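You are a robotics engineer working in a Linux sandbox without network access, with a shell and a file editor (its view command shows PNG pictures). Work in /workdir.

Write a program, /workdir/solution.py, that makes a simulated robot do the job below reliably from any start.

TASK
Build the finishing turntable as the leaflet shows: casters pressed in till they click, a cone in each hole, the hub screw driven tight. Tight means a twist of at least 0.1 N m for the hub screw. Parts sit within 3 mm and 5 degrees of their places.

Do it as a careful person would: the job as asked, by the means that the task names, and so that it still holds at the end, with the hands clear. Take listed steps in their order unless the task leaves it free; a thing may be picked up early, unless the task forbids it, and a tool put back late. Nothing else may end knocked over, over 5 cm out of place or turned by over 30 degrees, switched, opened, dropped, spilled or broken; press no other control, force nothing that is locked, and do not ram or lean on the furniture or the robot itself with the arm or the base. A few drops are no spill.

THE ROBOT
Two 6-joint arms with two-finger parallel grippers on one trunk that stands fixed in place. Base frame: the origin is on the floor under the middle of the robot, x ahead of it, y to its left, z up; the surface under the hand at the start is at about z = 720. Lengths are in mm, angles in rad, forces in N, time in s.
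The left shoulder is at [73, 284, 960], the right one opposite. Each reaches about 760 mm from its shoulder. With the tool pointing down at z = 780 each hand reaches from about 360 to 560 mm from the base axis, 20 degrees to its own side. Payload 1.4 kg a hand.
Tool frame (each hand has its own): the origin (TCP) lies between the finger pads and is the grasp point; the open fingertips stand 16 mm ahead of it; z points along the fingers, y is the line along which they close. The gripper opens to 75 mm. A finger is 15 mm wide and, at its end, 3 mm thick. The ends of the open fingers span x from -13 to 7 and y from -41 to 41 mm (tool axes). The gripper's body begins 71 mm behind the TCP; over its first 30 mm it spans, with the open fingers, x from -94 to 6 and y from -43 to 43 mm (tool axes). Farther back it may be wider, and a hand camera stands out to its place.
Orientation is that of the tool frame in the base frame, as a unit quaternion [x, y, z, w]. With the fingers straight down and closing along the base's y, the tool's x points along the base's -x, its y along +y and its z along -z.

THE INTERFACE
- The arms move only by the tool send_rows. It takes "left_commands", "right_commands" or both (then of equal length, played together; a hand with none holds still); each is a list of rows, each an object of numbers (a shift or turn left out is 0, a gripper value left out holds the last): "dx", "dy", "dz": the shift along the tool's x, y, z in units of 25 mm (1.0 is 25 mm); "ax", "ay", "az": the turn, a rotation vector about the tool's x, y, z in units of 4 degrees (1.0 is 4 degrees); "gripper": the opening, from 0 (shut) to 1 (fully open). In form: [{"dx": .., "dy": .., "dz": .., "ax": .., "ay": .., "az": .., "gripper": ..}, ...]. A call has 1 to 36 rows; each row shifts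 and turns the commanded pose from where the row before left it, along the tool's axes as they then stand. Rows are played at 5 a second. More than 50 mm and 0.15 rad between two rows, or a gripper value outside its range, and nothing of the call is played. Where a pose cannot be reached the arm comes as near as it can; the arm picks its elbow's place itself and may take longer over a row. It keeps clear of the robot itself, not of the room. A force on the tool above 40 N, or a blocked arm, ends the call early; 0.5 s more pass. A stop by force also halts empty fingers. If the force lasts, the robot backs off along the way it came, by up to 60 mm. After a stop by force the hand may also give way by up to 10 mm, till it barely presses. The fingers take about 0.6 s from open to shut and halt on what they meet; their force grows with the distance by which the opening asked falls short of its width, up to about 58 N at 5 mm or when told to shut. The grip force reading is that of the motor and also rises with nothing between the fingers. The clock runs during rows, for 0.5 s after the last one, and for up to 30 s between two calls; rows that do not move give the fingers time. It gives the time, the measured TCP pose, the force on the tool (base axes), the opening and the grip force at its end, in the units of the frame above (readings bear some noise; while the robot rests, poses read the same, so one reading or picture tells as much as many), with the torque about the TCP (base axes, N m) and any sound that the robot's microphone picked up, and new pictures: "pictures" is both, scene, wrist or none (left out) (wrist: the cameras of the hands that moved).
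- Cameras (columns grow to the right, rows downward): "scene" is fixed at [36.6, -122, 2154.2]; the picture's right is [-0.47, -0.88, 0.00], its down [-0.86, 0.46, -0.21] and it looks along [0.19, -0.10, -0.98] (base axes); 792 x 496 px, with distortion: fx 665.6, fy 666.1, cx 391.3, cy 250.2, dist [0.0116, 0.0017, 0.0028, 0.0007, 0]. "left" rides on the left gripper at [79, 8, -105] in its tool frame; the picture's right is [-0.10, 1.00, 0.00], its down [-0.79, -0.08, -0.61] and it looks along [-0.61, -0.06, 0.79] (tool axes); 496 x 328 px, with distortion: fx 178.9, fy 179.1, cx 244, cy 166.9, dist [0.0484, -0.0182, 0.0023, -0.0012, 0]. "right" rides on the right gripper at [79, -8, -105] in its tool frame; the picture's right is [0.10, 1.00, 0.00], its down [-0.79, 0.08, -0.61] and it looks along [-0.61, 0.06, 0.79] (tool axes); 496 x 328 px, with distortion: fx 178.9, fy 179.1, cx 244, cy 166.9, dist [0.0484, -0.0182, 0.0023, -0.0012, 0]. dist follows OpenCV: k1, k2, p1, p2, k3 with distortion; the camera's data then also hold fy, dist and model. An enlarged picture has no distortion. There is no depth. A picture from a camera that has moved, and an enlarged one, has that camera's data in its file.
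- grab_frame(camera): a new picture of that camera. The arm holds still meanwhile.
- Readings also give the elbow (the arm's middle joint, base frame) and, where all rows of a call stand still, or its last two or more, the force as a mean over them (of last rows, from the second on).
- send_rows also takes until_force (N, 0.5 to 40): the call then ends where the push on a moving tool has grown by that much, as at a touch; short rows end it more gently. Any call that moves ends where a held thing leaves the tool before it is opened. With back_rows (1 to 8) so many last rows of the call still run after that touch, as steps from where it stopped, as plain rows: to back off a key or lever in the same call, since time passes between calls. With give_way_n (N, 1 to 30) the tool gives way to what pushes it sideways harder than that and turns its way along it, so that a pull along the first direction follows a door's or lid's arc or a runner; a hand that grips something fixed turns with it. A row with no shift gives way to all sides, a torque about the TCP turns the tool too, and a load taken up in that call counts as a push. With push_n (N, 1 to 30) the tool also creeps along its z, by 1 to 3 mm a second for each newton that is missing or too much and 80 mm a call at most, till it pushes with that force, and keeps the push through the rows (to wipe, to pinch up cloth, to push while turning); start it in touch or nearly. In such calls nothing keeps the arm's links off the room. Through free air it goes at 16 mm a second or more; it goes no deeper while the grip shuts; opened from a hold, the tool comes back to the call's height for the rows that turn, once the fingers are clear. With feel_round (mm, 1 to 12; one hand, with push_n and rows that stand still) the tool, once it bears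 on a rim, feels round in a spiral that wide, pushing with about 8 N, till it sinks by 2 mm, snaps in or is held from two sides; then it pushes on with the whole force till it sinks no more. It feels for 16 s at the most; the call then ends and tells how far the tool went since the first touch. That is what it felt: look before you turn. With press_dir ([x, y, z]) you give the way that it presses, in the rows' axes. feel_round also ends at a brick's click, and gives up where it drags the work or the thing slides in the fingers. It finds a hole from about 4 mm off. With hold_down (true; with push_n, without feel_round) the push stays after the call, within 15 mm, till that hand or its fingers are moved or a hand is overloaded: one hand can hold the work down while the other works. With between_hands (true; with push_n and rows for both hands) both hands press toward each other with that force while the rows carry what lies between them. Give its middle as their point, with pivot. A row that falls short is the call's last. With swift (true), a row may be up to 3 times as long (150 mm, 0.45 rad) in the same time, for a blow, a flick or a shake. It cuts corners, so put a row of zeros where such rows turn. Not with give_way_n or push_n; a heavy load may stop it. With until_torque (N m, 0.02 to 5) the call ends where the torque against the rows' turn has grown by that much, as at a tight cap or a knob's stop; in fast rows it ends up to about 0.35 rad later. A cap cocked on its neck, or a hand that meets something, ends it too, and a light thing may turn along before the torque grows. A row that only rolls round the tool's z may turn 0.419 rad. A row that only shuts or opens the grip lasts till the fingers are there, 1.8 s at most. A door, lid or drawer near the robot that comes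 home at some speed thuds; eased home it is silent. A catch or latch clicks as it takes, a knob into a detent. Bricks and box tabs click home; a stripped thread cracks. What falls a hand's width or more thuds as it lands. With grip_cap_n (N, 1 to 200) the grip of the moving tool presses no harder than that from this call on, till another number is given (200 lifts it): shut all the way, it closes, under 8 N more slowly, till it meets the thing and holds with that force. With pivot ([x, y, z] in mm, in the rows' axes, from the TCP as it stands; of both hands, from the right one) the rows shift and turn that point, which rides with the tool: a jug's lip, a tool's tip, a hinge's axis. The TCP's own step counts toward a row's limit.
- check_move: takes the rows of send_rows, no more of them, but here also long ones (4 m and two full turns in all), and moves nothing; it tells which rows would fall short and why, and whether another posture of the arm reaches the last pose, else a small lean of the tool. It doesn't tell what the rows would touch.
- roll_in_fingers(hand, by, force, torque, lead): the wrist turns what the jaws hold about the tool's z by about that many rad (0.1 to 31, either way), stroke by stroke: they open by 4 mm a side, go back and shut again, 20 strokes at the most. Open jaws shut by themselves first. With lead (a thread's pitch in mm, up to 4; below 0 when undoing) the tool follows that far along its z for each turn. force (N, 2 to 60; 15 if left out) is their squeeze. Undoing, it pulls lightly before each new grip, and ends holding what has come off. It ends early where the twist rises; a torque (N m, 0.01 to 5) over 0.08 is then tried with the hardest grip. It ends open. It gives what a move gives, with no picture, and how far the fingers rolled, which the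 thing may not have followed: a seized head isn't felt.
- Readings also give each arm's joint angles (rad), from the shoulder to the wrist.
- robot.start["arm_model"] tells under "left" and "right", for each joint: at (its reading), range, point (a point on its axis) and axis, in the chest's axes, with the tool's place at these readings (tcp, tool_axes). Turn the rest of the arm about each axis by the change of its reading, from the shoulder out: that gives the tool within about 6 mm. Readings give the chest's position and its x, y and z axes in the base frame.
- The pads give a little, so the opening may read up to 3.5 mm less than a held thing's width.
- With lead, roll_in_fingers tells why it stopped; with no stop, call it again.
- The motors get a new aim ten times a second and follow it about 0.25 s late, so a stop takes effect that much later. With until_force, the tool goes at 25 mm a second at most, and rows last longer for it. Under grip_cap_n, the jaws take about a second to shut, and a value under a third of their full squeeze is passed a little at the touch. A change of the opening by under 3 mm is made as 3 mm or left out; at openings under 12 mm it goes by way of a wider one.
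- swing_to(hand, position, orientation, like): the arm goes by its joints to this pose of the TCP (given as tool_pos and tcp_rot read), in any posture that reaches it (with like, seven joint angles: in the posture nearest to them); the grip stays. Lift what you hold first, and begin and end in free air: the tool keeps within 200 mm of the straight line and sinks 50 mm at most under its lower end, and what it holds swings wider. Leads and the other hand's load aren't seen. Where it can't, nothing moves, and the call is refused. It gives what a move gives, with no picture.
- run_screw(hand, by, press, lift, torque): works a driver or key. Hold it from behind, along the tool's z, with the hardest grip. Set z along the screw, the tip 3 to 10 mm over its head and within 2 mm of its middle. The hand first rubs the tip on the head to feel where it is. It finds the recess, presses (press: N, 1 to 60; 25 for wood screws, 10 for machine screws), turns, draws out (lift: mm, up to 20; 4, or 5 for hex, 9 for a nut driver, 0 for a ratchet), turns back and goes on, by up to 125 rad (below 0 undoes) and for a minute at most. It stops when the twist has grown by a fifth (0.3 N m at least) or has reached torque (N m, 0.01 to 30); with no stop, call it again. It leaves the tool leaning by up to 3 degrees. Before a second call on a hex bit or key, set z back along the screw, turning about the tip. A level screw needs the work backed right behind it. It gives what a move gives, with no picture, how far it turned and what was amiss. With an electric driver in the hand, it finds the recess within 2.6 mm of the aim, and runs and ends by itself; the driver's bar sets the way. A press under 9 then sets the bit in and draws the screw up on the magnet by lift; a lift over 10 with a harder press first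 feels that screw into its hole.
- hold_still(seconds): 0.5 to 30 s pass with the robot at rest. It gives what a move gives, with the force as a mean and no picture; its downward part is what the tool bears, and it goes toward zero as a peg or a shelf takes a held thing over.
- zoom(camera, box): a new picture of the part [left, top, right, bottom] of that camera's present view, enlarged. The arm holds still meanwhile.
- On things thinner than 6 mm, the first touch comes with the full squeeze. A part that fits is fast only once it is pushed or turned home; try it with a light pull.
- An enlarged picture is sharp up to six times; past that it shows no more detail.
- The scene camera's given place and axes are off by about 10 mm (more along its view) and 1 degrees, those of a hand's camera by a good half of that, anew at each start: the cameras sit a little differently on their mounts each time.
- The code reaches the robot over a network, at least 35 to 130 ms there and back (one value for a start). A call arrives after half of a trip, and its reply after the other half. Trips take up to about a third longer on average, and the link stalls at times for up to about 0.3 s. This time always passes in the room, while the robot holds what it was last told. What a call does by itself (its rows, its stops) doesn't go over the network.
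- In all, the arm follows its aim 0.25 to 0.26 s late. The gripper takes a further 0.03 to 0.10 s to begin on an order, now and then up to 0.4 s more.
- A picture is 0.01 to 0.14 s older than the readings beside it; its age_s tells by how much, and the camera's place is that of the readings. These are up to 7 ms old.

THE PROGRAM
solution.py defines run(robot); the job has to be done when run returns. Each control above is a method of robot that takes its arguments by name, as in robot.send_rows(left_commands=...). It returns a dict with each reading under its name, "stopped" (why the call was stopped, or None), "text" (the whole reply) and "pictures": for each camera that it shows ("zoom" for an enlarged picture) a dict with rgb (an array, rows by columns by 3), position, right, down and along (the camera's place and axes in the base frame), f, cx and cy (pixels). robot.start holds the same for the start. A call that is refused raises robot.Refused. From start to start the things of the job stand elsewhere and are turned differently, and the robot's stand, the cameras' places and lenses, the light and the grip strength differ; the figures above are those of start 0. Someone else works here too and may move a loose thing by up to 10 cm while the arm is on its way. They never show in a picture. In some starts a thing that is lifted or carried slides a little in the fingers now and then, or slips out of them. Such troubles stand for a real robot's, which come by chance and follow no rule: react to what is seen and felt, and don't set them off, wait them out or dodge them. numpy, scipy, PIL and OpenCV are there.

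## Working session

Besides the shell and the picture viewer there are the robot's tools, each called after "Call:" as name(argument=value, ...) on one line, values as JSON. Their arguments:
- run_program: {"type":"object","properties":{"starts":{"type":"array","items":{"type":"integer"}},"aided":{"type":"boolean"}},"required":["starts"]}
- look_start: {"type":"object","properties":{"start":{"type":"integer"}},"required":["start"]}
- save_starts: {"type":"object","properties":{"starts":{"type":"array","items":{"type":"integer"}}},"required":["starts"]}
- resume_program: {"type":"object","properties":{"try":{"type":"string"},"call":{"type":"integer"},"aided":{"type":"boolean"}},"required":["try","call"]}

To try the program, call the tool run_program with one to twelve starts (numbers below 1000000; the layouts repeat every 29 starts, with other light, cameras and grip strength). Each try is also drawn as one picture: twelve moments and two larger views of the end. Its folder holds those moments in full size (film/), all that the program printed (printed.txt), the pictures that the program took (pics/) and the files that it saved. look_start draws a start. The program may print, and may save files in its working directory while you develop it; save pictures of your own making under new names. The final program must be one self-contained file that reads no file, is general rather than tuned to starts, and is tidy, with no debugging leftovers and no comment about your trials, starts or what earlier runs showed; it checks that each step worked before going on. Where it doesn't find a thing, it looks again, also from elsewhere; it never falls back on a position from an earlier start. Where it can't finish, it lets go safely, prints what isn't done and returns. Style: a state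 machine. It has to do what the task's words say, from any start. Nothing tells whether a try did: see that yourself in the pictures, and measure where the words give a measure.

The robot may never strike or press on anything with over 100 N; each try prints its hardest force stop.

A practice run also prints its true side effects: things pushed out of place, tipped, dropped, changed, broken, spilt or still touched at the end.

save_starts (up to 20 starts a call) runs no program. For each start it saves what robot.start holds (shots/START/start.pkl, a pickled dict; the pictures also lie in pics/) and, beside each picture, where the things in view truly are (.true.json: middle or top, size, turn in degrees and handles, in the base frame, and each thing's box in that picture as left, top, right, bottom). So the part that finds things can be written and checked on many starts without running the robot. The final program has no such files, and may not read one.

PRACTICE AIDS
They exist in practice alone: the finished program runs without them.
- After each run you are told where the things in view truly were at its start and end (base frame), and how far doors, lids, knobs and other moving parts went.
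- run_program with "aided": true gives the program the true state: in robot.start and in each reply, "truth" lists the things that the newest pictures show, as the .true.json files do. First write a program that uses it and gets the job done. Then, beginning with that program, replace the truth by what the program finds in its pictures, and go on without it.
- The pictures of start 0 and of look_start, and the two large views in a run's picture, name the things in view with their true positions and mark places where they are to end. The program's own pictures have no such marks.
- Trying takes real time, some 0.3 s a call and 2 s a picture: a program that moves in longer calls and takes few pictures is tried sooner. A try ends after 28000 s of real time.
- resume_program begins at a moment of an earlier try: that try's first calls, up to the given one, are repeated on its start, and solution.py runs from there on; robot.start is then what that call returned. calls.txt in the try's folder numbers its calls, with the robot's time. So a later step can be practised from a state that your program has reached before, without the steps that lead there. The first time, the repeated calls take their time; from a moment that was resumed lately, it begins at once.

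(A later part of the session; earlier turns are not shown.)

```bash
cd /workdir; sed -n 1,330p src/n_job.py
```

```text
# ---------------------------------------------------------------- the job, as a state machine

class State(Enum):
    SURVEY = auto()
    CHOOSE = auto()
    SEARCH = auto()
    EXAMINE = auto()
    PLAN = auto()
    TAKE = auto()
    CARRY = auto()
    SET_DOWN = auto()
    INSERT = auto()
    CLICK = auto()
    CHECK = auto()
    REVIEW = auto()
    FETCH_DRIVER = auto()
    SEAT_BIT = auto()
    DRIVE = auto()
    RETURN_DRIVER = auto()
    FINISH = auto()
    RECOVER = auto()
    GIVE_UP = auto()
    DONE = auto()


def leaflet(scene):
    """All seats, in the leaflet's order."""
    return ([Seat(scene, CASTER, BASE, (*hole, 11), 10, 10) for hole in BASE.holes]
            + [Seat(scene, SLEEVE, BASE, (0, 0, 21), 46), Seat(scene, PLATTER, BASE, (0, 0, 35), 32)]
            + [Seat(scene, CONE, PLATTER, (*hole, 4), 8, 8) for hole in PLATTER.holes]
            + [Seat(scene, WASHER, PLATTER, (0, 0, 28.4), 3.6), Seat(scene, SCREW, PLATTER, (0, 0, 28), 9.4, 9.4)])


class Job:
    """Each state is a method of the same name that does one step, checks it, and gives the next state.
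    Trouble in any of them leads to RECOVER."""

    PECKS = np.array([[(0, 0), (0, 0), (0, 0), (1, 0), (-1, 0), (0, 1), (0, -1)],
                      [(0, 0), (0, 0), (2, 0), (-2, 0), (1, 1), (-1, -1), (0, 0)],
                      [(0, 0), (1, -1), (-1, 1), (0, 2), (0, -2), (3, 0), (-3, 0)]])
    ABOVE_ALL = TABLE + 96
    THREAD = 6.6
    MOST_TROUBLES, MOST_STATES, MOST_SETBACKS, MOST_SECONDS = 45, 500, 6, 6000

    def __init__(self, robot):
        self.robot, self.cell = robot, Cell(robot)
        self.scene = self.cell.scene
        self.steps, self.filled = leaflet(self.scene), []
        self.cones, (self.washer, self.screw) = self.steps[-8:-2], self.steps[-2:]
        self.arm = self.part = self.move = self.unchecked = self.driver_home = self.driver_grasp = None
        self.places, self.setbacks, self.last_seen = [], [], np.array([450.0, -100.0, TABLE])
        self.states = self.troubles = self.sweeps = self.searches = self.attempts = self.detours = self.drives = self.reviews_due = 0
        self.tight = self.quitting = False
        self.driven = 0.0

    def run(self, state=State.SURVEY):
        while state is not State.DONE:
            self.states += 1
            state = self.step(State.GIVE_UP if self.is_spent() and not self.quitting else state)
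        missing = [f"{count} {shape.name}(s) not fitted" for shape, count in Counter(seat.shape for seat in self.free).items()]
        missing += ["the hub screw isn't tight"] * (not self.tight)
        missing += ["the driver isn't back in its block"] * (self.driver_home is not None)
        print("Not done: " + "; ".join(missing) if missing else "The turntable is built.")

    def step(self, state):
        try:
            return getattr(self, state.name.lower())()
        except (Trouble, self.robot.Refused, ValueError, IndexError) as trouble:
            print(f"{state.name}: {trouble}")
            self.troubles += 1
            if self.troubles > self.MOST_TROUBLES + 12:
                return State.DONE
            if state in (State.EXAMINE, State.PLAN, State.TAKE):
                self.setbacks.append(self.part.middle)
            if state in (State.TAKE, State.INSERT, State.SET_DOWN, State.FETCH_DRIVER, State.DRIVE):
                self.arm.shunned.append(self.arm.q)
            return State.RECOVER

    def is_spent(self):
        seconds = max(arm.reply["time_s"] for arm in self.cell.arms.values())
        return self.troubles > self.MOST_TROUBLES or self.states > self.MOST_STATES or seconds > self.MOST_SECONDS

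    @property
    def free(self):
        return [seat for seat in self.steps if seat not in self.filled]

    @property
    def seats(self):
        """The free seats of the leaflet's present step."""
        return [seat for seat in self.free if seat.shape is self.free[0].shape]

    @property
    def wanted(self):
        return Counter(seat.shape for seat in self.free if seat.shape is not PLATTER)

    def use(self, arm):
        self.arm = arm
        self.cell.make_way(arm)
        return arm

    def setbacks_at(self, part):
        return sum(length(part.middle - place) < 20 for place in self.setbacks)

    def fill(self, seat):
        """Count a seat as filled, and make a fresh start for the next one."""
        self.filled += [seat] * (seat not in self.filled)
        self.scene.fitted += [seat] * (seat not in self.scene.fitted and seat.shape is not PLATTER)
        self.searches = self.detours = 0
        for arm in self.cell.arms.values():
            arm.shunned = []

    def unfill(self, seat, offset=None):
        """Count the part at a seat, or off it by a pose in the seat's axes, as a loose one again."""
        print(f"the {seat.shape.name} doesn't sit in its place")
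        self.filled = [other for other in self.filled if other is not seat]
        self.scene.fitted.remove(seat)
        self.part = Thing(seat.shape, seat.pose if offset is None else seat.pose @ offset, 2.0)
        self.scene.loose.append(self.part)

    def miss(self, part):
        """Note that a part is gone from where it was, so that the search for it begins there."""
        self.last_seen = part.middle * [1, 1, 0] + [0, 0, TABLE]
        self.places.insert(0, self.last_seen)

    def notice(self, views, near, radius):
        """Find the loose parts round a point. A cone that stands in one of the mounted platter's holes isn't loose."""
        self.cell.notice(views, self.wanted, near, radius)
        if self.cell.level_of(PLATTER) == TABLE:
            return
        for part in [part for part in self.scene.loose if part.shape is CONE and tilt_of(part.pose) < 6]:
            foot = place(inverse(self.scene.fixtures[PLATTER].pose) @ part.pose)
            if abs(length(foot[:2]) - length(PLATTER.holes[0])) < 4 and abs(foot[2] - self.cones[0].foot[2]) < 3.5:
                self.scene.loose.remove(part)
                for seat in self.cones:
                    if length(seat.middle - part.middle) < 8:
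                        self.fill(seat)

    # ------------------------------------------------------------ finding parts

    def survey(self):
        cell = self.cell
        if self.sweeps == 3:
            return State.GIVE_UP
        self.sweeps += 1
        for arm in cell.arms.values():
            arm.swing(arm.parked)
        cell.calibrate(cell.sweep(15 * (self.sweeps - 1)))
        cell.place_fixtures()
        if any(shape not in self.scene.fixtures for shape in (BASE, PLATTER, DRIVER)):
            return State.SURVEY
        cell.study_base()
        cell.place_fixtures()
        cell.notice(cell.survey, self.wanted, np.array([200.0, -130.0, TABLE]), 720, 0.15)
        cell.survey = None
        return State.CHOOSE

    def choose(self):
        things = [*self.scene.loose, *self.scene.fixtures.values()] if self.free else []
        parts = [part for part in things if part.shape is self.free[0].shape and self.setbacks_at(part) < self.MOST_SETBACKS]
        if self.reviews_due and not any(part.shape is CONE for part in parts):
            return State.REVIEW
        if not self.free:
            return State.FINISH if self.tight else State.FETCH_DRIVER
        if not parts:
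            return State.GIVE_UP if self.free[0].shape is PLATTER else State.SEARCH

        def difficulty(part):
            nearest = min((length(other.middle - part.middle) for other in self.scene.loose if other is not part), default=99)
            return 3 * self.setbacks_at(part) + (tilt_of(part.pose) > 20) + (nearest < 50) - part.agreement

        self.part = min(parts, key=difficulty)
        return State.EXAMINE

    def search(self):
        """Look closely at the next place where a missing part may lie: first where one was lost, then all over."""
        if not self.places:
            if self.searches == 2:
                return State.GIVE_UP
            self.searches += 1
            spots = grid([280, 450, 620], np.arange(-700, 420, 170) + 60 * self.searches, [TABLE])
            self.places = [spot for spot in spots if self.scene.crowded_round(spot, 70) < 1]
        self.places.sort(key=lambda spot: length(spot - self.last_seen))
        target = self.places.pop(0)
        try:
            views = [self.cell.sight(target, 290, 170, slant=10 + 12 * (self.searches // 2))]
        except NoWay:
            return State.SEARCH
        views += [self.cell.arms[views[0].hand].look(spot, 80) for spot in target + grid([-60, 60], [-60, 60], [0])]
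        self.notice(views, target, 150)
        return State.CHOOSE

    def examine(self):
        """Look closely at the chosen part and its neighbours. In front of the leaflet or the wall, a part may
        not stand out; the hand that takes it then has to bear out the earlier sighting."""
        cell, part, filled = self.cell, self.part, len(self.filled)
        if part.shape is PLATTER:
            if not cell.track(PLATTER, cell.sight(part.middle, 280, 130, slant=15), 10):
                cell.refind(PLATTER)
            return State.PLAN
        found = self.find_again(part)
        if len(self.filled) > filled:
            return State.CHOOSE
        if found:
            self.part = found
            return State.PLAN
        if part.agreement > 0.6 and self.setbacks_at(part) < 2 and self.scene.crowded_round(part.middle, 30):
            self.scene.loose.append(part)
            return State.PLAN
        self.setbacks += [part.middle] * 2
        if part.agreement < 0.5:
            return State.CHOOSE
        self.miss(part)
        return State.SEARCH

    def find_again(self, part):
        """A part as close views show it, or None. One view will do if it stands upright where it was expected."""
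        views = []
        for slant in (28, 12):
            views.append(self.cell.sight(part.middle, 170, 55, slant=slant, unlike=views, apart=30, skip=[part, *self.scene.loose]))
            if len(views) == 2 or tilt_of(part.pose) < 5 and not self.setbacks_at(part):
                self.notice(views, part.middle, 60)
                found = min((other for other in self.scene.loose if other.shape is part.shape),
                            key=lambda other: length(other.middle - part.middle), default=None)
                gap = length(found.middle - part.middle) if found else np.inf
                if gap < 5 and tilt_of(found.pose) < 3 and found.agreement > 0.6:
                    break
        return found if gap < 30 else None

    def plan(self):
        cell, part = self.cell, self.part
        for desperate in (False, True):
            takings = {arm: arm.takings(part, desperate) for arm in cell.arms.values()}
            self.move = plan_move(cell, part, takings, self.seats, 5 * self.detours)
            if self.move and self.move.cost < DEAD_END:
                return State.TAKE
        raise Trouble(f"no hand can move the {part.shape.name} at {part.middle.round()}")

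    # ------------------------------------------------------------ moving parts

    def take(self):
        arm, part, move = self.use(self.move.arm), self.part, self.move
        if part.shape is not PLATTER:
            part.pose = move.taking @ move.grasp
        offset = place(move.taking @ shift(*arm.FINGERTIPS)) - part.middle
        arm.hover(move.taking, 30, 40, arm.widest(move.taking, part, move.opening))
        self.cell.follow_part(arm, part)
        arm.move(placed(move.taking, part.middle + offset + [0, 0, 3]) @ shift(*-arm.FINGERTIPS), 10)
        self.cell.follow_part(arm, part)
        arm.steer(part.middle + offset, arm.FINGERTIPS, (0.9, 0.8, 1.2))
        if length(place(arm.pose @ shift(*arm.FINGERTIPS)) - part.middle - offset) > 4.5:
            raise Trouble(f"the fingers don't get round the {part.shape.name}")
        arm.grip(part)
        self.attempts = 0
        arm.rise(30, 25)
        return State.CARRY

    def carry(self):
        """Bring the held part over a free seat, or over a free spot of the table, as suits the way it is held."""
        cell, arm = self.cell, self.use(self.arm)
        support = arm.inspect()
        part, ways = Thing(arm.held.shape, arm.pose @ arm.held.pose), {arm: arm.holding()}
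        tries = 0 if support < 0.3 else 1 if support < 0.53 and part.shape is CONE else len(self.PECKS)
        if self.attempts < tries and not self.quitting:
            self.move = plan_move(cell, part, ways, self.seats, 5 * self.detours + 4)
        else:
            self.move = cheapest(detours(cell, part, ways, self.seats))
        self.move = self.move or plan_shedding(cell, arm)
        seat = self.move.seat
        if seat is None:
            arm.hover(self.move.setting, 30, 50)
            return State.SET_DOWN
        planned, plate = seat.middle, self.scene.fixtures[seat.plate]
        arm.hover(self.move.setting, seat.entry + 22, max(seat.entry + 22, self.ABOVE_ALL - seat.pose[2, 3]))
        if part.shape is PLATTER:
            view = cell.sight(plate.middle, 320, 130, slant=58, skip=[plate])
            there = cell.fit_plate(BASE, view, 8).support > 0.4
        else:
            view = arm.look(plate.middle, 130)
            there = cell.track(seat.plate, view, 10, 12)
        if not there:
            self.use(arm).park()
            cell.refind(seat.plate)
            return State.CARRY
        if part.shape is CONE and len(self.seats) > 1 and cone_votes(view, seat.pose) > 0.6:
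            self.fill(seat)
            return State.CARRY
        return State.INSERT if length(seat.middle - planned) < 14 else State.CARRY

    def set_down(self):
        arm = self.arm
        goal = self.move.setting @ arm.held.pose
        arm.approach(goal)
        arm.sink_to(goal[2, 3] - 3)
        self.part = arm.let_go()
        self.detours += 1
        if self.part.shape is PLATTER:
            self.cell.place_plate(PLATTER, self.part.pose)
        else:
            self.part.agreement = 2.0
            self.scene.loose.append(self.part)
        arm.rise(30, 25)
        return State.GIVE_UP if self.quitting else State.CHOOSE

    def insert(self):
        """Aim by sight, feel for the hole, and lower the part into it. Each touch beside the hole tells the rim's
        true height, and so sharpens the aim; at the hub, the part is set beside the hole first on purpose."""
        arm, seat = self.arm, self.move.seat
        pecks = self.PECKS[self.attempts] * (2.2 if seat.shape in (PLATTER, WASHER) else 1.3)
        pecks = np.r_[[(0, 7)], pecks] if seat in (self.washer, self.screw) else pecks
        across = unit(arm.pose[:3, 1] * [1, 1, 0])
        offsets = pecks @ [np.cross(across, [0, 0, 1]), across]
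        self.attempts += 1
        arm.sounds, touch = [], None
        arm.approach(shift(*offsets[0]) @ seat.mouth)
        arm.inspect()
        for offset in offsets:
            if not self.follow_seat(seat):
                return State.CARRY
            arm.aim(shift(*offset) @ seat.mouth)
            rim = touch or seat.mouth[2, 3]
            depth, pegged = arm.peck(rim), seat.buried and length(offset) < 6
            if depth > (2.0 if pegged else min(4.5, seat.entry - 1.3) if touch else 5.0):
                if self.lower(seat, touch):
                    return self.release(seat)
                depth = rim - arm.foot[2]
                if depth > 3.5:
                    arm.approach(seat.mouth)
                    continue
            if depth < (1.0 if touch else 4.0):
                touch = self.learn_from_touch(seat)
```

```bash
cd /workdir; sed -n 330,609p src/n_job.py
```

```text
                touch = self.learn_from_touch(seat)
            arm.sink_to((touch or rim) + arm.HOVER, rows=2)
        raise Trouble(f"the {seat.shape.name} didn't go into its seat")

    def lower(self, seat, touch):
        """Lower the held part, and tell whether it has gone in far enough to be let go. A touch is the rim's felt height."""
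        slack = 2.0 if seat is self.screw else 4.0
        if self.arm.lower_into(seat.pose, slack) < (seat.entry - 12 if seat.shape is SLEEVE else slack):
            return True
        return touch is not None and seat.shape in (CASTER, CONE) and self.arm.foot[2] < touch - 3

    def follow_seat(self, seat):
        """Follow a seat's plate with the holding hand's camera, unless the held platter hides it."""
        return seat.shape is PLATTER or self.cell.track(seat.plate, self.arm.look(self.scene.fixtures[seat.plate].middle, 130))

    def learn_from_touch(self, seat):
        """See how the held part, which stands on the seat's rim, lies to the seat; gives the height of its foot."""
        self.arm.inspect()
        if seat.shape is PLATTER:
            self.cell.relate_platter(self.arm, seat.foot[2] + seat.entry)
        elif self.follow_seat(seat):
            self.arm.touch_at(seat.mouth[2, 3])
        return self.arm.foot[2]

    def release(self, seat):
        arm, self.unchecked = self.arm, seat
        part = arm.let_go()
        if seat.shape is PLATTER:
            self.cell.place_plate(PLATTER, placed(part.pose, [*place(part.pose)[:2], self.cell.MOUNTED]))
            self.scene.fitted = [other for other in self.scene.fitted if other.shape is SLEEVE]
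        else:
            self.scene.fitted.append(seat)
        arm.rise(30, 25)
        return State.CLICK if seat.shape is CASTER else State.CHECK

    def click(self):
        """Press a caster home with the shut fingertips, harder and harder till it clicks."""
        seat = self.unchecked
        for _ in range(3):
            if self.has_clicked():
                break
            push = cheapest(plan_push(arm, place(seat.pose @ shift(z=CASTER.height + 2))) for arm in self.cell.arms.values())
            arm = self.use(push.arm)
            arm.hover(push.pose, 12, 16, 0)
            if not self.cell.track(BASE, arm.look(self.scene.fixtures[BASE].middle, 130), 8):
                self.cell.refind(BASE)
                return State.CLICK
            top, way = place(seat.pose @ shift(z=CASTER.height + 2)), arm.sinking(arm.FINGERTIPS)[0]
            arm.move(placed(push.pose, top - arm.HOVER * way) @ shift(*-arm.FINGERTIPS), 12)
            arm.steer(top - arm.HOVER * way, arm.FINGERTIPS, (4.0, 0.8, 0.6))
            arm.sink(arm.FINGERTIPS, place(arm.pose @ shift(*arm.FINGERTIPS))[2] - top[2], 0.012)
            for force in (12, 6, 6, 6):
                if not self.has_clicked() and place(arm.pose @ shift(*arm.FINGERTIPS))[2] > top[2] - 9:
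                    arm.press([0, 0, -force], arm.FINGERTIPS, force / 12)
            arm.relax()
            arm.rise(25, 25)
        return self.conclude(self.has_clicked())

    def has_clicked(self):
        return any("snap" in arm.sounds for arm in self.cell.arms.values())

    def check(self):
        """See that the part just set in sits in its place."""
        cell, seat, platter = self.cell, self.unchecked, self.scene.fixtures[PLATTER]
        if seat.shape is PLATTER:
            if not cell.track(PLATTER, cell.sight(seat.middle, 260, 130, slant=20, skip=[platter]), 6):
                cell.refind(PLATTER)
            return self.conclude(True)
        if seat.shape is CONE:
            view, self.reviews_due = self.arm.look(platter.middle, 130), 3
            if cell.track(PLATTER, view, 8) and cone_votes(view, seat.pose) > 0.3:
                return self.conclude(True)
            self.conclude(True)
            return State.REVIEW
        (offset,) = cell.look_into([seat])
        return self.conclude(seat.holds(offset), offset)

    def conclude(self, filled, offset=None):
        """Count the seat just worked on as filled, or its part as a loose one again, which may have been seen off it."""
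        seat, self.unchecked = self.unchecked, None
        for arm in self.cell.arms.values():
            arm.sounds = []
        if filled:
            self.fill(seat)
            return State.CHOOSE
        self.unfill(seat, offset)
        return State.EXAMINE if offset is None else State.PLAN

    def review(self):
        """See which of the platter's holes truly have their cones."""
        self.reviews_due -= 1
        for seat, offset in zip(self.cones, self.cell.look_into(self.cones)):
            if seat.holds(offset) and seat not in self.filled:
                self.fill(seat)
            elif not seat.holds(offset) and seat in self.filled:
                self.unfill(seat, offset)
        self.reviews_due = 0
        return State.CHOOSE

    # ------------------------------------------------------------ the hub screw

    @property
    def screw_pose(self):
        return self.screw.pose @ shift(z=-self.driven)

    @property
    def screw_top(self):
        return self.screw_pose @ shift(z=SCREW.height)

    def fetch_driver(self):
        driver = self.scene.fixtures[DRIVER]
        self.move = cheapest(move for arm in self.cell.arms.values()
                             for move in plan_driving(arm, driver_takings(arm, driver), place(self.screw_top)))
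        if self.move is None:
            print("no hand can bring the driver to the screw")
            return State.GIVE_UP
        arm = self.use(self.move.arm)
        arm.travel(arm.joints(self.move.taking @ shift(z=-DRIVER.APPROACH)), self.move.opening)
        fit = fit_pose(DRIVER, driver.pose, [arm.look(driver.middle + [0, 0, 20], 130)], spread_matrix((1, 1, 5), (3, 3, 2)), (6, 3, 1.5, 1))
        if fit.support < 0.3:
            self.cell.refind_driver()
            raise Trouble("the driver wasn't in front of the hand")
        driver.pose = fit.pose
        T = driver.pose @ inverse(self.move.grasp)
        arm.move(T, 15)
        arm.steer(place(T), (0, 0, 0), 1.2)
        arm.grip(driver)
        self.driver_home, self.driver_grasp = driver.pose, arm.held.pose
        arm.move(raised(arm.pose, DRIVER.DRAW), 10)
        return State.SEAT_BIT

    def seat_bit(self):
        """Lower the bit into the screw's recess, watched from two sides by the other hand. Each miss tells how far
        the bit drifts on its way down."""
        cell, arm = self.cell, self.use(self.arm)
        self.drives += 1
        move = cheapest(plan_driving(arm, arm.holding(), place(self.screw_top)))
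        if move is None or self.drives > 5:
            return State.GIVE_UP
        arm.hover(move.setting, 22, 26)
        posts = []
        for _ in range(2):
            posts.append(cell.sight(place(self.screw_top), 220, 130, slant=65, unlike=posts, apart=70, skip=[self.screw]))
        if cell.fit_plate(PLATTER, posts[-1], 8, 6).support < 0.3:
            self.use(arm).park()
            cell.refind(PLATTER)
            return State.SEAT_BIT
        top, posts, drift, landing = self.screw_top, [view.q for view in posts], np.zeros(2), None
        for look in range(30):
            posts.reverse()
            miss = self.watch_bit(posts, 6 if look else 16) - place(top)
            if miss[2] < -1.4 and length(miss[:2]) < 2.0:
                return State.DRIVE
            if landing is None and miss[2] < 11:
                landing = (miss + arm.sinking(place(arm.held.pose))[0] * max(miss[2], 0))[:2] + drift
                if length(landing) < 1.4:
                    arm.sink_to(top[2, 3] - 4)
                    arm.relax()
                    arm.press([0, 0, -5], place(arm.held.pose), 0.8)
                    continue
            elif landing is not None:
                drift = (drift + 0.5 * (miss[:2] - landing).clip(-2, 2)).clip(-2, 2)
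            if miss[2] < 2:
                arm.relax()
                arm.sink_to(top[2, 3] + arm.HOVER)
            arm.aim(shift(*-drift) @ top, 0.7)
            landing = None
        raise Trouble("the bit didn't go into the recess")

    def watch_bit(self, posts, span):
        """The place of the bit's tip, up to a span (mm) off its reckoned one, as seen from some joint angles of the other arm."""
        arm, watcher, views = self.arm, self.cell.other(self.arm), []
        for q in posts:
            if abs(q - watcher.q).max() > 0.05:
                watcher.travel(q)
            views.append(watcher.look(place(self.screw_top) + [0, 0, 45], 75))
            if pin(views[-1], HEAD, self.screw_pose, [(WASHER, self.washer.pose)]) < 0.3:
                raise Trouble("the screw's head isn't to be seen")
        arm.read(watcher.reply)
        tip, support = find_bit(views, arm.pose @ arm.held.pose, span)
        if support < 0.35:
            raise Trouble("the driver's bit isn't to be seen")
        arm.held.pose = inverse(arm.pose) @ tip
        return place(tip)

    def drive(self):
        """Press the driver, which starts it, and follow the screw down till the clutch clicks."""
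        arm, point = self.arm, place(self.arm.held.pose)
        start, arm.sounds = arm.foot[2], []
        down = arm.joints(raised(arm.pose, -0.5)) - arm.joints(arm.pose)
        arm.relax()
        arm.press([0, 0, -15], point, 1.0)
        for spell in range(26):
            arm.send([arm.order + down * (spell < 12)] * 8)
            if "click" in arm.sounds:
                break
            if spell in (14, 19):
                arm.press([0, 0, -2.5], point, 0.5)
        arm.relax()
        self.driven = float(np.clip(self.driven + start - arm.foot[2], 0, self.THREAD))
        self.tight = "click" in arm.sounds and self.driven > self.THREAD / 2
        arm.move(raised(arm.pose, 22), 8)
        return State.RETURN_DRIVER if self.tight else State.SEAT_BIT

    def return_driver(self):
        """Feel for the block's hole with the bit, first by sight and then in ever wider rings, and lower the driver into it."""
        arm, touches = self.use(self.arm), []
        arm.held.pose = self.driver_grasp
        mouth = placed(self.driver_home, [*place(self.driver_home)[:2], TABLE + BLOCK.thickness])
        arm.hover(mouth @ inverse(arm.held.pose), 12, 25)
        for offset in np.r_[np.zeros((4, 3)), ring(5, 0, 6), ring(10, 0, 11), ring(15, 0, 16)]:
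            arm.aim(shift(*offset) @ mouth, 1.0)
            arm.sink_to(mouth[2, 3] - 14)
            if arm.foot[2] < (np.median(touches) - 4 if touches else mouth[2, 3] - 8):
                break
            touches.append(arm.foot[2])
            if len(touches) < 4:
                self.cell.relate_bit(arm, mouth)
            mouth[2, 3] = max(mouth[2, 3], touches[-1])
            arm.sink_to(mouth[2, 3] + arm.HOVER)
        else:
            raise Trouble("the bit didn't go into the block")
        self.use(arm).move(arm.upright_at(placed(mouth, [*arm.foot[:2], DRIVER.REST - 2])), 10)
        arm.let_go(arm.FULL_OPENING)
        self.scene.set_fixture(DRIVER, self.driver_home)
        self.driver_home, self.reviews_due = None, 3
        arm.move(arm.pose @ shift(z=-DRIVER.APPROACH), 15)
        return State.GIVE_UP if self.quitting else State.CHOOSE

    # ------------------------------------------------------------ endings

    def finish(self):
        """Take the hands clear."""
        for arm in self.cell.arms.values():
            self.use(arm).park()
        return State.DONE

    def recover(self):
        """Find out what the hands still hold, lift them clear, and take up the job where it makes sense."""
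        if self.cell.survey is not None:
            return State.GIVE_UP if self.quitting else State.SURVEY
        for arm in self.cell.arms.values():
            arm.rest(2)
            if arm.has_lost():
                lost, arm.held = Thing(arm.held.shape, arm.pose @ arm.held.pose), None
                print(f"the {lost.shape.name} has slipped out of the {arm.hand} hand")
                self.miss(lost)
                if lost.shape is PLATTER:
                    self.scene.set_fixture(PLATTER, placed(np.eye(4), self.last_seen))
            if arm.pose[2, 3] < self.ABOVE_ALL:
                arm.relax()
                arm.rest(3, None if arm.held else max(arm.opening, self.move.opening if self.move else 0))
                arm.rise(self.ABOVE_ALL + 10 - arm.pose[2, 3])
        if self.quitting or self.driver_home is not None and not self.arm.held:
            return State.GIVE_UP
        if self.arm and self.arm.held:
            if self.arm.held.shape is DRIVER:
                return State.RETURN_DRIVER if self.tight else State.SEAT_BIT
            return State.CARRY
        if self.unchecked:
            return State.CLICK if self.unchecked.shape is CASTER else State.CHECK
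        return State.CHOOSE

    def give_up(self):
        """Put down what is held: in its place or on a free spot, and failing that, gently where it is."""
        if not self.quitting:
            self.quitting, self.troubles = True, self.MOST_TROUBLES
        arm = self.arm
        if arm and arm.held:
            if self.troubles < self.MOST_TROUBLES + 6:
                return State.RETURN_DRIVER if arm.held.shape is DRIVER else State.CARRY
            points = np.concatenate(arm.held.shape.hulls(arm.pose @ arm.held.pose))
            arm.follow(arm.joints(straight(arm.pose, raised(arm.pose, (self.scene.ground_at(points) - points[:, 2]).max()), 10)))
            arm.let_go(arm.FULL_OPENING)
            arm.rise(60)
        return State.FINISH


def run(robot):
    Job(robot).run()
```

```bash
cd /workdir; cat src/k_hand.py src/j_pilot.py
```

```text
# ---------------------------------------------------------------- taking and placing parts

def heading_of(T):
    return np.degrees(np.arctan2(T[..., 1, 2], T[..., 0, 2]))


def spun(poses, angles):
    return (poses[..., None, :, :] @ turn(2, np.radians(angles))).reshape(-1, 4, 4)


def ways_round(pose):
    """Poses that look the same as a turned part's pose, and whose y is about level."""
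    level = leaning(place(pose), heading_of(pose), tilt_of(pose))
    if not 12 < tilt_of(pose) < 168:
        return spun(level, np.arange(0, 360, 15))
    return spun(level, np.add.outer([0, 180], [-24, -12, 0, 12, 24]).ravel())


class Takings:
    """Ways to take a part: their costs, the part's poses in the fingers, the tool's poses, and the openings."""

    def __init__(self, costs, grasps, poses, openings):
        self.costs, self.grasps, self.poses, self.openings = costs, grasps, poses, openings

    def __getitem__(self, keep):
        return Takings(self.costs[keep], self.grasps[keep], self.poses[keep], self.openings[keep])

    def thinned(self):
        """The two best for each lean of the part in the fingers."""
        alike = self.grasps[:, :3, 2] @ self.grasps[:, :3, 2].T > 0.999
        return self[(alike & (self.costs < self.costs[:, None])).sum(1) < 2]


class Transfer:
    """A way for an arm to move a part: how it is taken, the tool's pose at which it is set down,
    the seat that it goes into (None on the table), and the cost of it all."""

    def __init__(self, arm, cost, taking, setting, seat):
        self.arm, self.cost, self.setting, self.seat = arm, cost, setting, seat
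        self.grasp, self.taking, self.opening = taking.grasps, taking.poses, taking.openings


class Hand(Pilot):
    """An arm that takes parts and sets them in."""

    PADS = np.array([[-1, 11, 0], [-1, 12.8, 1], [-3.5, 13, 2], [1.8, 13, 2]])
    FINGERTIPS = np.array([-1.0, 0.0, FINGERS.TIP])
    SIGHT_LINE = np.array([0, 0, 14]) + np.linspace(0.2, 0.8, 7)[:, None] * [79, 0, -119]
    RELEASE, HOPELESS, HOVER, DROP = 9.0, 45.0, 6.0, 2.0

    def grasps(self, shape, pads=4, step=5, twists=(0,)):
        """A part's possible poses in the fingers, and their costs by twist and by the place on the pads (x, z, cost)."""
        pad, height, lean, twist = grid(range(pads), shape.grips, np.arange(-180, 180, step), twists).T
        x, z, cost = self.PADS[pad.astype(int)].T
        poses = shift(x, 0, z) @ inverse(hand_pose(np.zeros(3), 0, lean)) @ turn(0, np.radians(twist)) @ shift(z=-height)
        return poses, cost + abs(twist) / 6

    def ease(self, T, opening, skip=(), lift=30.0, short=0.0):
        """The cost of working at tool poses, or so much short of them: infinite out of reach, and high close to anything."""
        T = raised(T, short)
        cost = np.full(len(T), np.inf)
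        likely = np.nonzero((T[:, 2, 2] < -0.45) & (abs(T[:, 2, 1]) < 0.5))[0]
        likely = likely[joint_room(joints_for(self.side, T[likely])) > -0.08]
        for some in np.array_split(likely, len(likely) // 800 + 1):
            q, fine = self.reaches(T[some], 0.05)
            lifted, fine_too = self.reaches(raised(T[some], lift), 0.03)
            fine &= fine_too
            if fine.any():
                q, lifted, some = q[fine], lifted[fine], some[fine]
                gaps = self.gaps(q, opening, skip)
                blind = self.scene.distance(carry(T[some], self.SIGHT_LINE), [*skip, *self.scene.arms.values()]).min(1) < 3
                slant = np.degrees(np.arccos(np.minimum(-T[some, 2, 2], 1)))
                cost[some] = (0.004 * (np.maximum(6 - gaps, 0) ** 2).sum(1) + 12 * np.maximum(0.8 - gaps.min(1), 0)
                              + (slant / 25) ** 2 * np.where(T[some, 2, 0] < 0, 1.3, 1) + 25 * T[some, 2, 1] ** 2
                              + np.maximum(self.awkwardness(q), self.awkwardness(lifted)) + 8 * blind)
        return cost

    def ease_table(self, poses, grasps, opening, skip, lift=30.0, short=0.0, seated=False):
        """The tool's poses and their costs for each grasp (rows) and each of a part's poses (columns).
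        A seat is hard to see and to find with a hand that lies flat."""
        T = poses @ inverse(grasps)[:, None]
        costs = self.ease(T.reshape(-1, 4, 4), opening, skip, lift, short).reshape(T.shape[:2])
        return T, costs + seated * (np.maximum(142 - tilt_of(T), 0) / 6) ** 2

    def takings(self, part, desperate):
        """The best way to take a part by each grasp that this hand can use. Desperate ways pass closer to other
        things, and may meet the part twisted, so that it turns as the fingers shut."""
        twists = np.arange(-44, 45, 11) if desperate else [0]
        grasps, pad_cost = self.grasps(part.shape, twists=twists)
        poses, openings = ways_round(part.pose), part.shape.width + np.array([14.0, 7.0]) + 0.4 * max(twists)
        if part.shape is SLEEVE:
            poses = np.r_[poses, ways_round(part.pose @ shift(z=SLEEVE.height) @ turn(1, np.pi))]
        (T, wide), (_, narrow) = (self.ease_table(poses, grasps, opening, [part]) for opening in openings)
        costs = np.c_[wide, narrow + 2]
        which, column = np.divmod(costs.argmin(1), len(poses))
        takings = Takings(pad_cost + costs.min(1), grasps, T[np.arange(len(T)), column], openings[which])
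        return takings[takings.costs < self.HOPELESS * (2.2 if desperate else 1)]

    def widest(self, T, part, least):
        """The widest opening worth having to go round a part at a tool pose."""
        openings = np.maximum(part.shape.width + np.array([22, 14, 0]), least)
        gaps = np.array([self.gaps(self.joints(T[None]), opening, [part]).min() for opening in openings])
        return openings[np.argmax(gaps > min(gaps[-1] - 0.3, 4))]

    def holding(self):
        """The present grasp as the only way to take the held part."""
        return Takings(np.zeros(1), self.held.pose[None], self.pose[None], np.array([self.opening]))

    def transfers(self, part, takings, goals, further=0.0, seat=None):
        """The best way, if there is one, to bring a part to one of the goal poses, each with a further cost."""
        lift = seat.entry + 22 if seat else 30.0
        T, costs = self.ease_table(goals, takings.grasps, part.shape.width + self.RELEASE, [part], lift, self.DROP, bool(seat))
        totals = np.where(costs < self.HOPELESS, costs + takings.costs[:, None] + further, np.inf)
        if not np.isfinite(totals).any():
            return []
        row, column = np.unravel_index(totals.argmin(), totals.shape)
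        return [Transfer(self, totals[row, column], takings[row], T[row, column], seat)]

    def rise(self, height, pace=40.0):
        self.follow(next(self.escapes(self.q, height, pace)))

    def hover(self, T, least, most, opening=None):
        """Travel to above a tool pose, as high within these bounds as the arm gets there."""
        q, fine = self.reaches(raised(T, np.linspace(least, most, 6)), 0.0)
        if not fine.any():
            raise NoWay(f"the {self.hand} arm doesn't reach far enough")
        self.travel(q[fine][-1], opening)

    def pinched(self, pose):
        """The point on the axis of a part (pose in the tool's axes) that lies between the pads."""
        return place(pose) + pose[:3, 2] * (pose[:3, 2] @ ([0, 0, 11] - place(pose)))

    def grip(self, part):
        """Shut the fingers on a part, which squares itself between them, and take up its weight."""
        self.rest(3, 0)
        pose, width = inverse(self.pose) @ part.pose, part.shape.width
        span = np.ptp(part.shape.hulls(pose)[0][:, 1]) if isinstance(part.shape, Solid) else width
        if not width - 4.5 < self.opening < max(width + 1.5, span - 2):
            raise Trouble(f"the fingers shut to {self.opening} mm on the {part.shape.name}")
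        middle = self.pinched(pose)
        squared = nudged(np.eye(4), np.r_[np.cross(pose[:3, 2], unit(pose[:3, 2] * [1, 0, 1])), 0, 0, 0])
        self.held = Thing(part.shape, shift(*middle * [1, 0, 1]) @ squared @ shift(*-middle) @ pose)
        self.scene.remove(part)
        self.send([self.order + self.bearing(self.q) / self.STIFFNESS])

    def has_lost(self):
        return bool(self.held) and self.opening < self.held.shape.width - 4.5

    def inspect(self):
        """Measure where the held part sits, as it may have slid or turned between the pads; gives the share
        of its edges that the picture bears out."""
        held = self.held
        if self.has_lost():
            raise Trouble(f"the {held.shape.name} has left the fingers")
        view = Arm.look(self, carry(self.pose, held.middle[None])[0], 0.65 * held.shape.extent + 14)
        pad, axis = self.pinched(held.pose), held.pose[:3, 2]
        prior = spread_matrix((1, 2, 10), 1e3, view.tool[:3, :3] @ np.c_[np.cross([0, 1, 0], axis), [0, 1, 0], axis]) \
            + spread_matrix(1e3, (1.5, 0.7, 1.0), view.tool[:3, :3])
        fit = fit_pose(held.shape, view.tool @ held.pose, [view], prior, (2.5, 1.5, 1.0, 0.6))
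        if fit.support < (0.45 if held.shape is SCREW else 0.6):
            x, z, lean = grid(pad[0] + np.arange(-6, 6.1), np.arange(min(pad[2], 12) - 4, FINGERS.TIP + 1), np.arange(-16, 17, 4)).T
            poses = view.tool @ shift(x, 0, z) @ turn(1, np.radians(lean)) @ shift(*-pad * [1, 0, 1]) @ held.pose
            start = poses[edge_score(held.shape.edges(view, fit.pose), poses, view, 0.8).argmax()]
            slid = fit_pose(held.shape, start, [view], prior, (1.5, 1.0, 0.6))
            fit = slid if slid.support > fit.support + 0.1 else fit
        if fit.support > 0.4:
            held.pose = inverse(view.tool) @ fit.pose
        return fit.support

    @property
    def foot(self):
        return place(self.pose @ self.held.pose)

    def upright_at(self, goal):
        """The tool pose, turned as little as can be, at which the held part has the goal's place and axis."""
        part = self.pose @ self.held.pose
        return placed(nudged(part, np.r_[np.cross(part[:3, 2], goal[:3, 2]), 0, 0, 0]), place(goal)) @ inverse(self.held.pose)

    def approach(self, goal):
        """Come to about where the shoulder alone will sink the held thing, upright, to the goal, unless it is there."""
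        point = place(self.held.pose)
        way = self.sinking(point)[0]
        T = shift(*-self.HOVER * way) @ self.upright_at(goal)
        step = step_between(self.pose @ shift(*point), T @ shift(*point))
        if length(step[:3]) > 0.05 or abs(step[5]) > 6 or length(step[3:] + way * step[5]) > 5:
            self.move(T, 12)

    def aim(self, goal, tolerance=0.45):
        """Hover just where the shoulder alone will sink the held thing's foot to the goal."""
        point = place(self.held.pose)
        self.approach(goal)
        self.steer(place(goal) - self.HOVER * self.sinking(point)[0], point, (4.0, tolerance, tolerance))

    def sink_to(self, height, beyond=0.0, rows=4):
        self.sink(place(self.held.pose), self.foot[2] - height, beyond, rows)

    def peck(self, rim):
        """Lower the held part onto a hole's rim at that height, and press it straight down if it has begun
        to enter; gives how deep it has sunk."""
        self.sink_to(rim, 0.022, 6)
        if 1.2 < rim - self.foot[2] < 5:
            self.relax()
            self.press([0, 0, -8], place(self.held.pose), 0.8)
        return rim - self.foot[2]

    def touch_at(self, height):
        """Correct the held part's depth in front of the camera, given the height at which its foot stands."""
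        sight = unit(self.foot - place(self.pose @ inverse(self.calibration.tool_in_camera(self.hand))))
        change = np.clip((height - self.foot[2]) * sight[2] / (sight[2] ** 2 + 0.1), -5, 5) * sight
        self.held.pose = inverse(self.pose) @ shift(*change) @ self.pose @ self.held.pose

    def lower_into(self, goal, slack):
        """Lower the held part, whose foot has found its hole, bit by bit till it is within some slack of the goal's
        depth, and ease it to all sides where it sticks; gives how high above that depth it has come to rest."""
        sides = list(np.r_[np.zeros((1, 3)), ring(1.5, 0, 3)])
        while sides and self.foot[2] > goal[2, 3] + slack:
            start = self.foot
            stage = min(start[2] - goal[2, 3] + 3, 16)
            self.move(self.upright_at(placed(goal, start + sides[0] - [0, 0, stage])), 6)
            if self.foot[2] > max(start[2] - stage / 2, goal[2, 3] + slack):
                self.relax()
                sides.pop(0)
        return self.foot[2] - goal[2, 3]

    def let_go(self, room=RELEASE):
        """Hand the held thing's weight over and open by some room without stirring it; gives the thing as it was left."""
        thing, self.held = Thing(self.held.shape, self.pose @ self.held.pose), None
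        self.relax()
        self.rest(3, max(thing.shape.width, self.opening) + room)
        return thing
# ---------------------------------------------------------------- finding ways for an arm

class Pilot(Arm):
    """An arm that keeps clear of what the scene holds, and passes above any small part, known or not."""

    LOWEST_WAY, LINK_RADII = 835, np.repeat([45, 38], [6, 2])

    def __init__(self, robot, hand, calibration, scene):
        super().__init__(robot, hand, calibration)
        self.scene, self.shunned, self.baffled = scene, [], 0
        self.parked = joints_for(self.side, hand_pose([300, 370 * self.side, 1060], 0, 20))

    def links(self, q):
        """Points along the forearm, and in the motor that stands out from the wrist."""
        points, axes, tool = joint_frames(self.side, q)
        forearm = points[..., 3:4, :] + (points[..., 2:3, :] - points[..., 3:4, :]) * np.linspace(0, 1, 6)[:, None]
        wrist = points[..., 4, :] + place(self.tool(q)) - place(tool)
        return np.concatenate([forearm, wrist[..., None, :] + self.side * axes[..., 4:5, :] * [[45], [76]]], -2)

    def note_place(self, q):
        """Enter this arm in the scene at these joint angles, for the other one to keep clear of."""
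        hand = np.array([[-12, 0, -15, 50], [-44, 0, -80, 85], [-44, 0, -170, 50], [80, 0, -115, 35]], float)
        spheres = [np.c_[carry(self.tool(q), hand[:, :3]), hand[:, 3]], np.c_[self.links(q), self.LINK_RADII + 5]]
        if self.held:
            spheres.append(np.c_[carry(self.tool(q) @ self.held.pose, self.held.shape.spheres[:, :3]), self.held.shape.spheres[:, 3]])
        self.scene.arms[self.hand] = Thing(Balls(np.concatenate(spheres)), np.eye(4))

    def gaps(self, q, opening, skip=(), held=None):
        """How far each piece of the hand, a held thing and the links is from anything else, at joint angles (n x 6)."""
        spheres, skip = FINGERS.spheres(opening), [*skip, self.scene.arms.get(self.hand)]
        spheres[:, 3] += 0.04 * (FINGERS.TIP - spheres[:, 2])
        if held:
            spheres = np.r_[spheres, np.c_[carry(held.pose, held.shape.spheres[:, :3]), held.shape.spheres[:, 3]]]
        hand = self.scene.distance(carry(self.tool(q), spheres[:, :3]), skip) - spheres[:, 3]
        return np.c_[hand, self.scene.distance(self.links(q), skip) - self.LINK_RADII]

    def clearance(self, q, opening, held=None):
        return self.gaps(q, opening, held=held).min(-1)

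    def reaches(self, T, room=0.06):
        """Joint angles for poses, and which of them are truly within reach."""
        q = self.joints(T)
        return q, (joint_room(q) > room) & (length(place(self.tool(q)) - place(T)) < 1.0)

    def between(self, a, b):
        step = step_between(forward(self.side, a), forward(self.side, b))
        span = max(length(step[3:]) / 42, length(step[:3]) / 0.125, abs(b - a).max() / 0.125)
        return a + eased(span)[:, None] * (b - a)

    def awkwardness(self, q):
        """The cost of joint angles near their ends, with a nearly straight elbow or a twisted wrist, or like some
        at which things went wrong."""
        return (12 * np.maximum(0.3 - joint_room(q), 0) + 50 * np.maximum(0.95 - q[:, 2], 0) ** 2 + 0.3 * q[:, 5] ** 2
                + 2 * (q[:, 4] - np.pi / 2) ** 2 + self.dislike(q))

    def dislike(self, q):
        """The cost of joint angles near shunned ones, and of closing the fingers along the same line at the same spot."""
        cost, T = 0.0, self.tool(q) if self.shunned else None
        for other in self.shunned:
            S = self.tool(other)
            alike = (length(place(T) - place(S)) < 25) & (abs(T[:, :3, 1] @ S[:3, 1]) > 0.9)
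            cost += 8 * np.exp(-(length(q - other) / 0.35) ** 2) + 6 * alike
        return cost

    def escapes(self, q, height, pace=40.0):
        """Paths from joint angles to a pose that much higher: straight up, drawn in or out, or a little way up
        and then by the joints."""
        T = self.tool(q)
        inward = unit((shoulder(self.side) - place(T)) * [1, 1, 0])
        for drift in (0 * inward, 0.3 * inward, [0.3, 0, 0], 0.7 * inward, [0.7, 0, -0.2], inward - [0, 0, 0.3]):
            path, fine = self.reaches(straight(T, shift(*height * (drift + np.array([0, 0, 1]))) @ T, pace), 0.0)
            if fine.all():
                yield path
        path, fine = self.reaches(straight(T, raised(T, min(height, 30)), 20), 0.0)
        first = np.r_[[q], path[np.cumprod(fine) > 0]]
        ends = [first[-1] - 0.9 * np.eye(6)[self.LIFT]] + [np.r_[q[0] + aside, self.parked[1:5], q[5]] for aside in (0, 0.4, -0.4)]
        for end in ends:
            way = np.linspace(first[-1], end, 25)
            gained = place(self.tool(way))[:, 2] - T[2, 3]
            yield np.r_[first, self.between(first[-1], way[np.minimum(gained, height).argmax()])]

    def route(self, goal, opening):
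        """The lowest way to the goal's joint angles that keeps clear, and by how much it does."""
        ends = np.array([self.q, goal])
        tight, spots = self.clearance(ends, opening, self.held), place(self.tool(ends))

        def spare(path):
            dense = np.concatenate([path, (path[1:] + path[:-1]) / 2])
            gone = length(place(self.tool(dense))[:, None] - spots)
            needed = np.minimum((np.minimum(tight, 30) - 3 + 0.2 * np.maximum(gone - 25, 0)).min(1), 25)
            return (self.clearance(dense, opening, self.held) - needed).min()

        def first_clear(paths):
            best = None
            for path in paths:
                trial = path, spare(path)
                best = trial if best is None or trial[1] > best[1] else best
                if best[1] >= 0:
                    break
            return best

        def by_level(level):
            up, down = (first_clear(self.escapes(q, level - z))[0] if level > z + 10 else np.array([q])
                        for q, z in zip(ends, spots[:, 2]))
            return np.concatenate([up[len(up) < 2:], self.between(up[-1], down[-1]), down[-2::-1], [goal]])

        nearby = length((spots[1] - spots[0])[:2]) < 25 and abs(goal - self.q).max() < 0.5
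        return first_clear(by_level(level) for level in [0] * int(nearby) + [*range(self.LOWEST_WAY, 1200, 45)])

    def travel(self, goal, opening=None, daring=1):
        """Go round all obstacles to the goal's joint angles."""
        path, spare = self.route(goal, max(self.opening, opening or 0))
        if spare < -15 * daring:
            self.shunned.append(goal)
            self.baffled += 1
            raise NoWay(f"the {self.hand} arm has no clear way")
        self.baffled = 0
        self.follow(path, opening)
        if path[:, 2].min() < 1.0:
            self.reorder(self.order)

    def park(self):
        if abs(self.q - self.parked).max() > 0.1:
            self.travel(self.parked, daring=1 + self.baffled / 2)

    def viewpoints(self, target, distance, slant=25.0, unlike=(), apart=40.0, margin=25.0, skip=()):
        """Joint angles, the best first, to see a point from about that far and at that slant from the
        vertical, if possible from another direction than the views that it should be unlike."""
        bearing = np.degrees(np.arctan2(*(target - shoulder(self.side))[1::-1]))
        yaw, pitch, stretch = grid(bearing + np.arange(-100, 101, 20), np.arange(-25, 66, 10), [1, 1.3, 1.7, 2.3]).T
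        T = hand_pose(np.zeros(3), yaw, pitch)
        camera = place(inverse(self.calibration.tool_in_camera(self.hand)))
        sight = T[:, :3, :3] @ [-0.26, 0, 0.966]
        T = placed(T, target - sight * distance * stretch[:, None] - T[:, :3, :3] @ camera)
        q, fine = self.reaches(T)
        cost = (abs(np.degrees(np.arccos(np.minimum(-sight[:, 2], 1))) - slant) / 15 + 2.5 * np.log(stretch)
                + 0.4 * abs(q - self.q).max(1) + 2 * np.maximum(0.9 - q[:, 2], 0))
        for view in unlike:
            cost += np.maximum(apart - np.degrees(np.arccos(np.clip(sight @ unit(target - view.eye), -1, 1))), 0) / 7
        refused = []
        for k in (k for k in np.argsort(cost) if fine[k]):
            line = target - sight[k] * np.arange(35, distance * stretch[k] - 20, 12)[:, None]
            if all(length(q[k] - other) > 0.4 for other in refused) \
                    and self.scene.distance(line, [*skip, self.scene.arms.get(self.hand)]).min() > 8 \
                    and self.clearance(q[k:k + 1], self.opening, held=self.held)[0] > margin:
                yield q[k]
                refused.append(q[k])

    def look(self, target, radius):
        """An enlarged picture in which what the hand holds is masked."""
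        view = super().look(target, radius)
        return view.without(self.held.shape.hulls(view.tool @ self.held.pose)) if self.held else view
```

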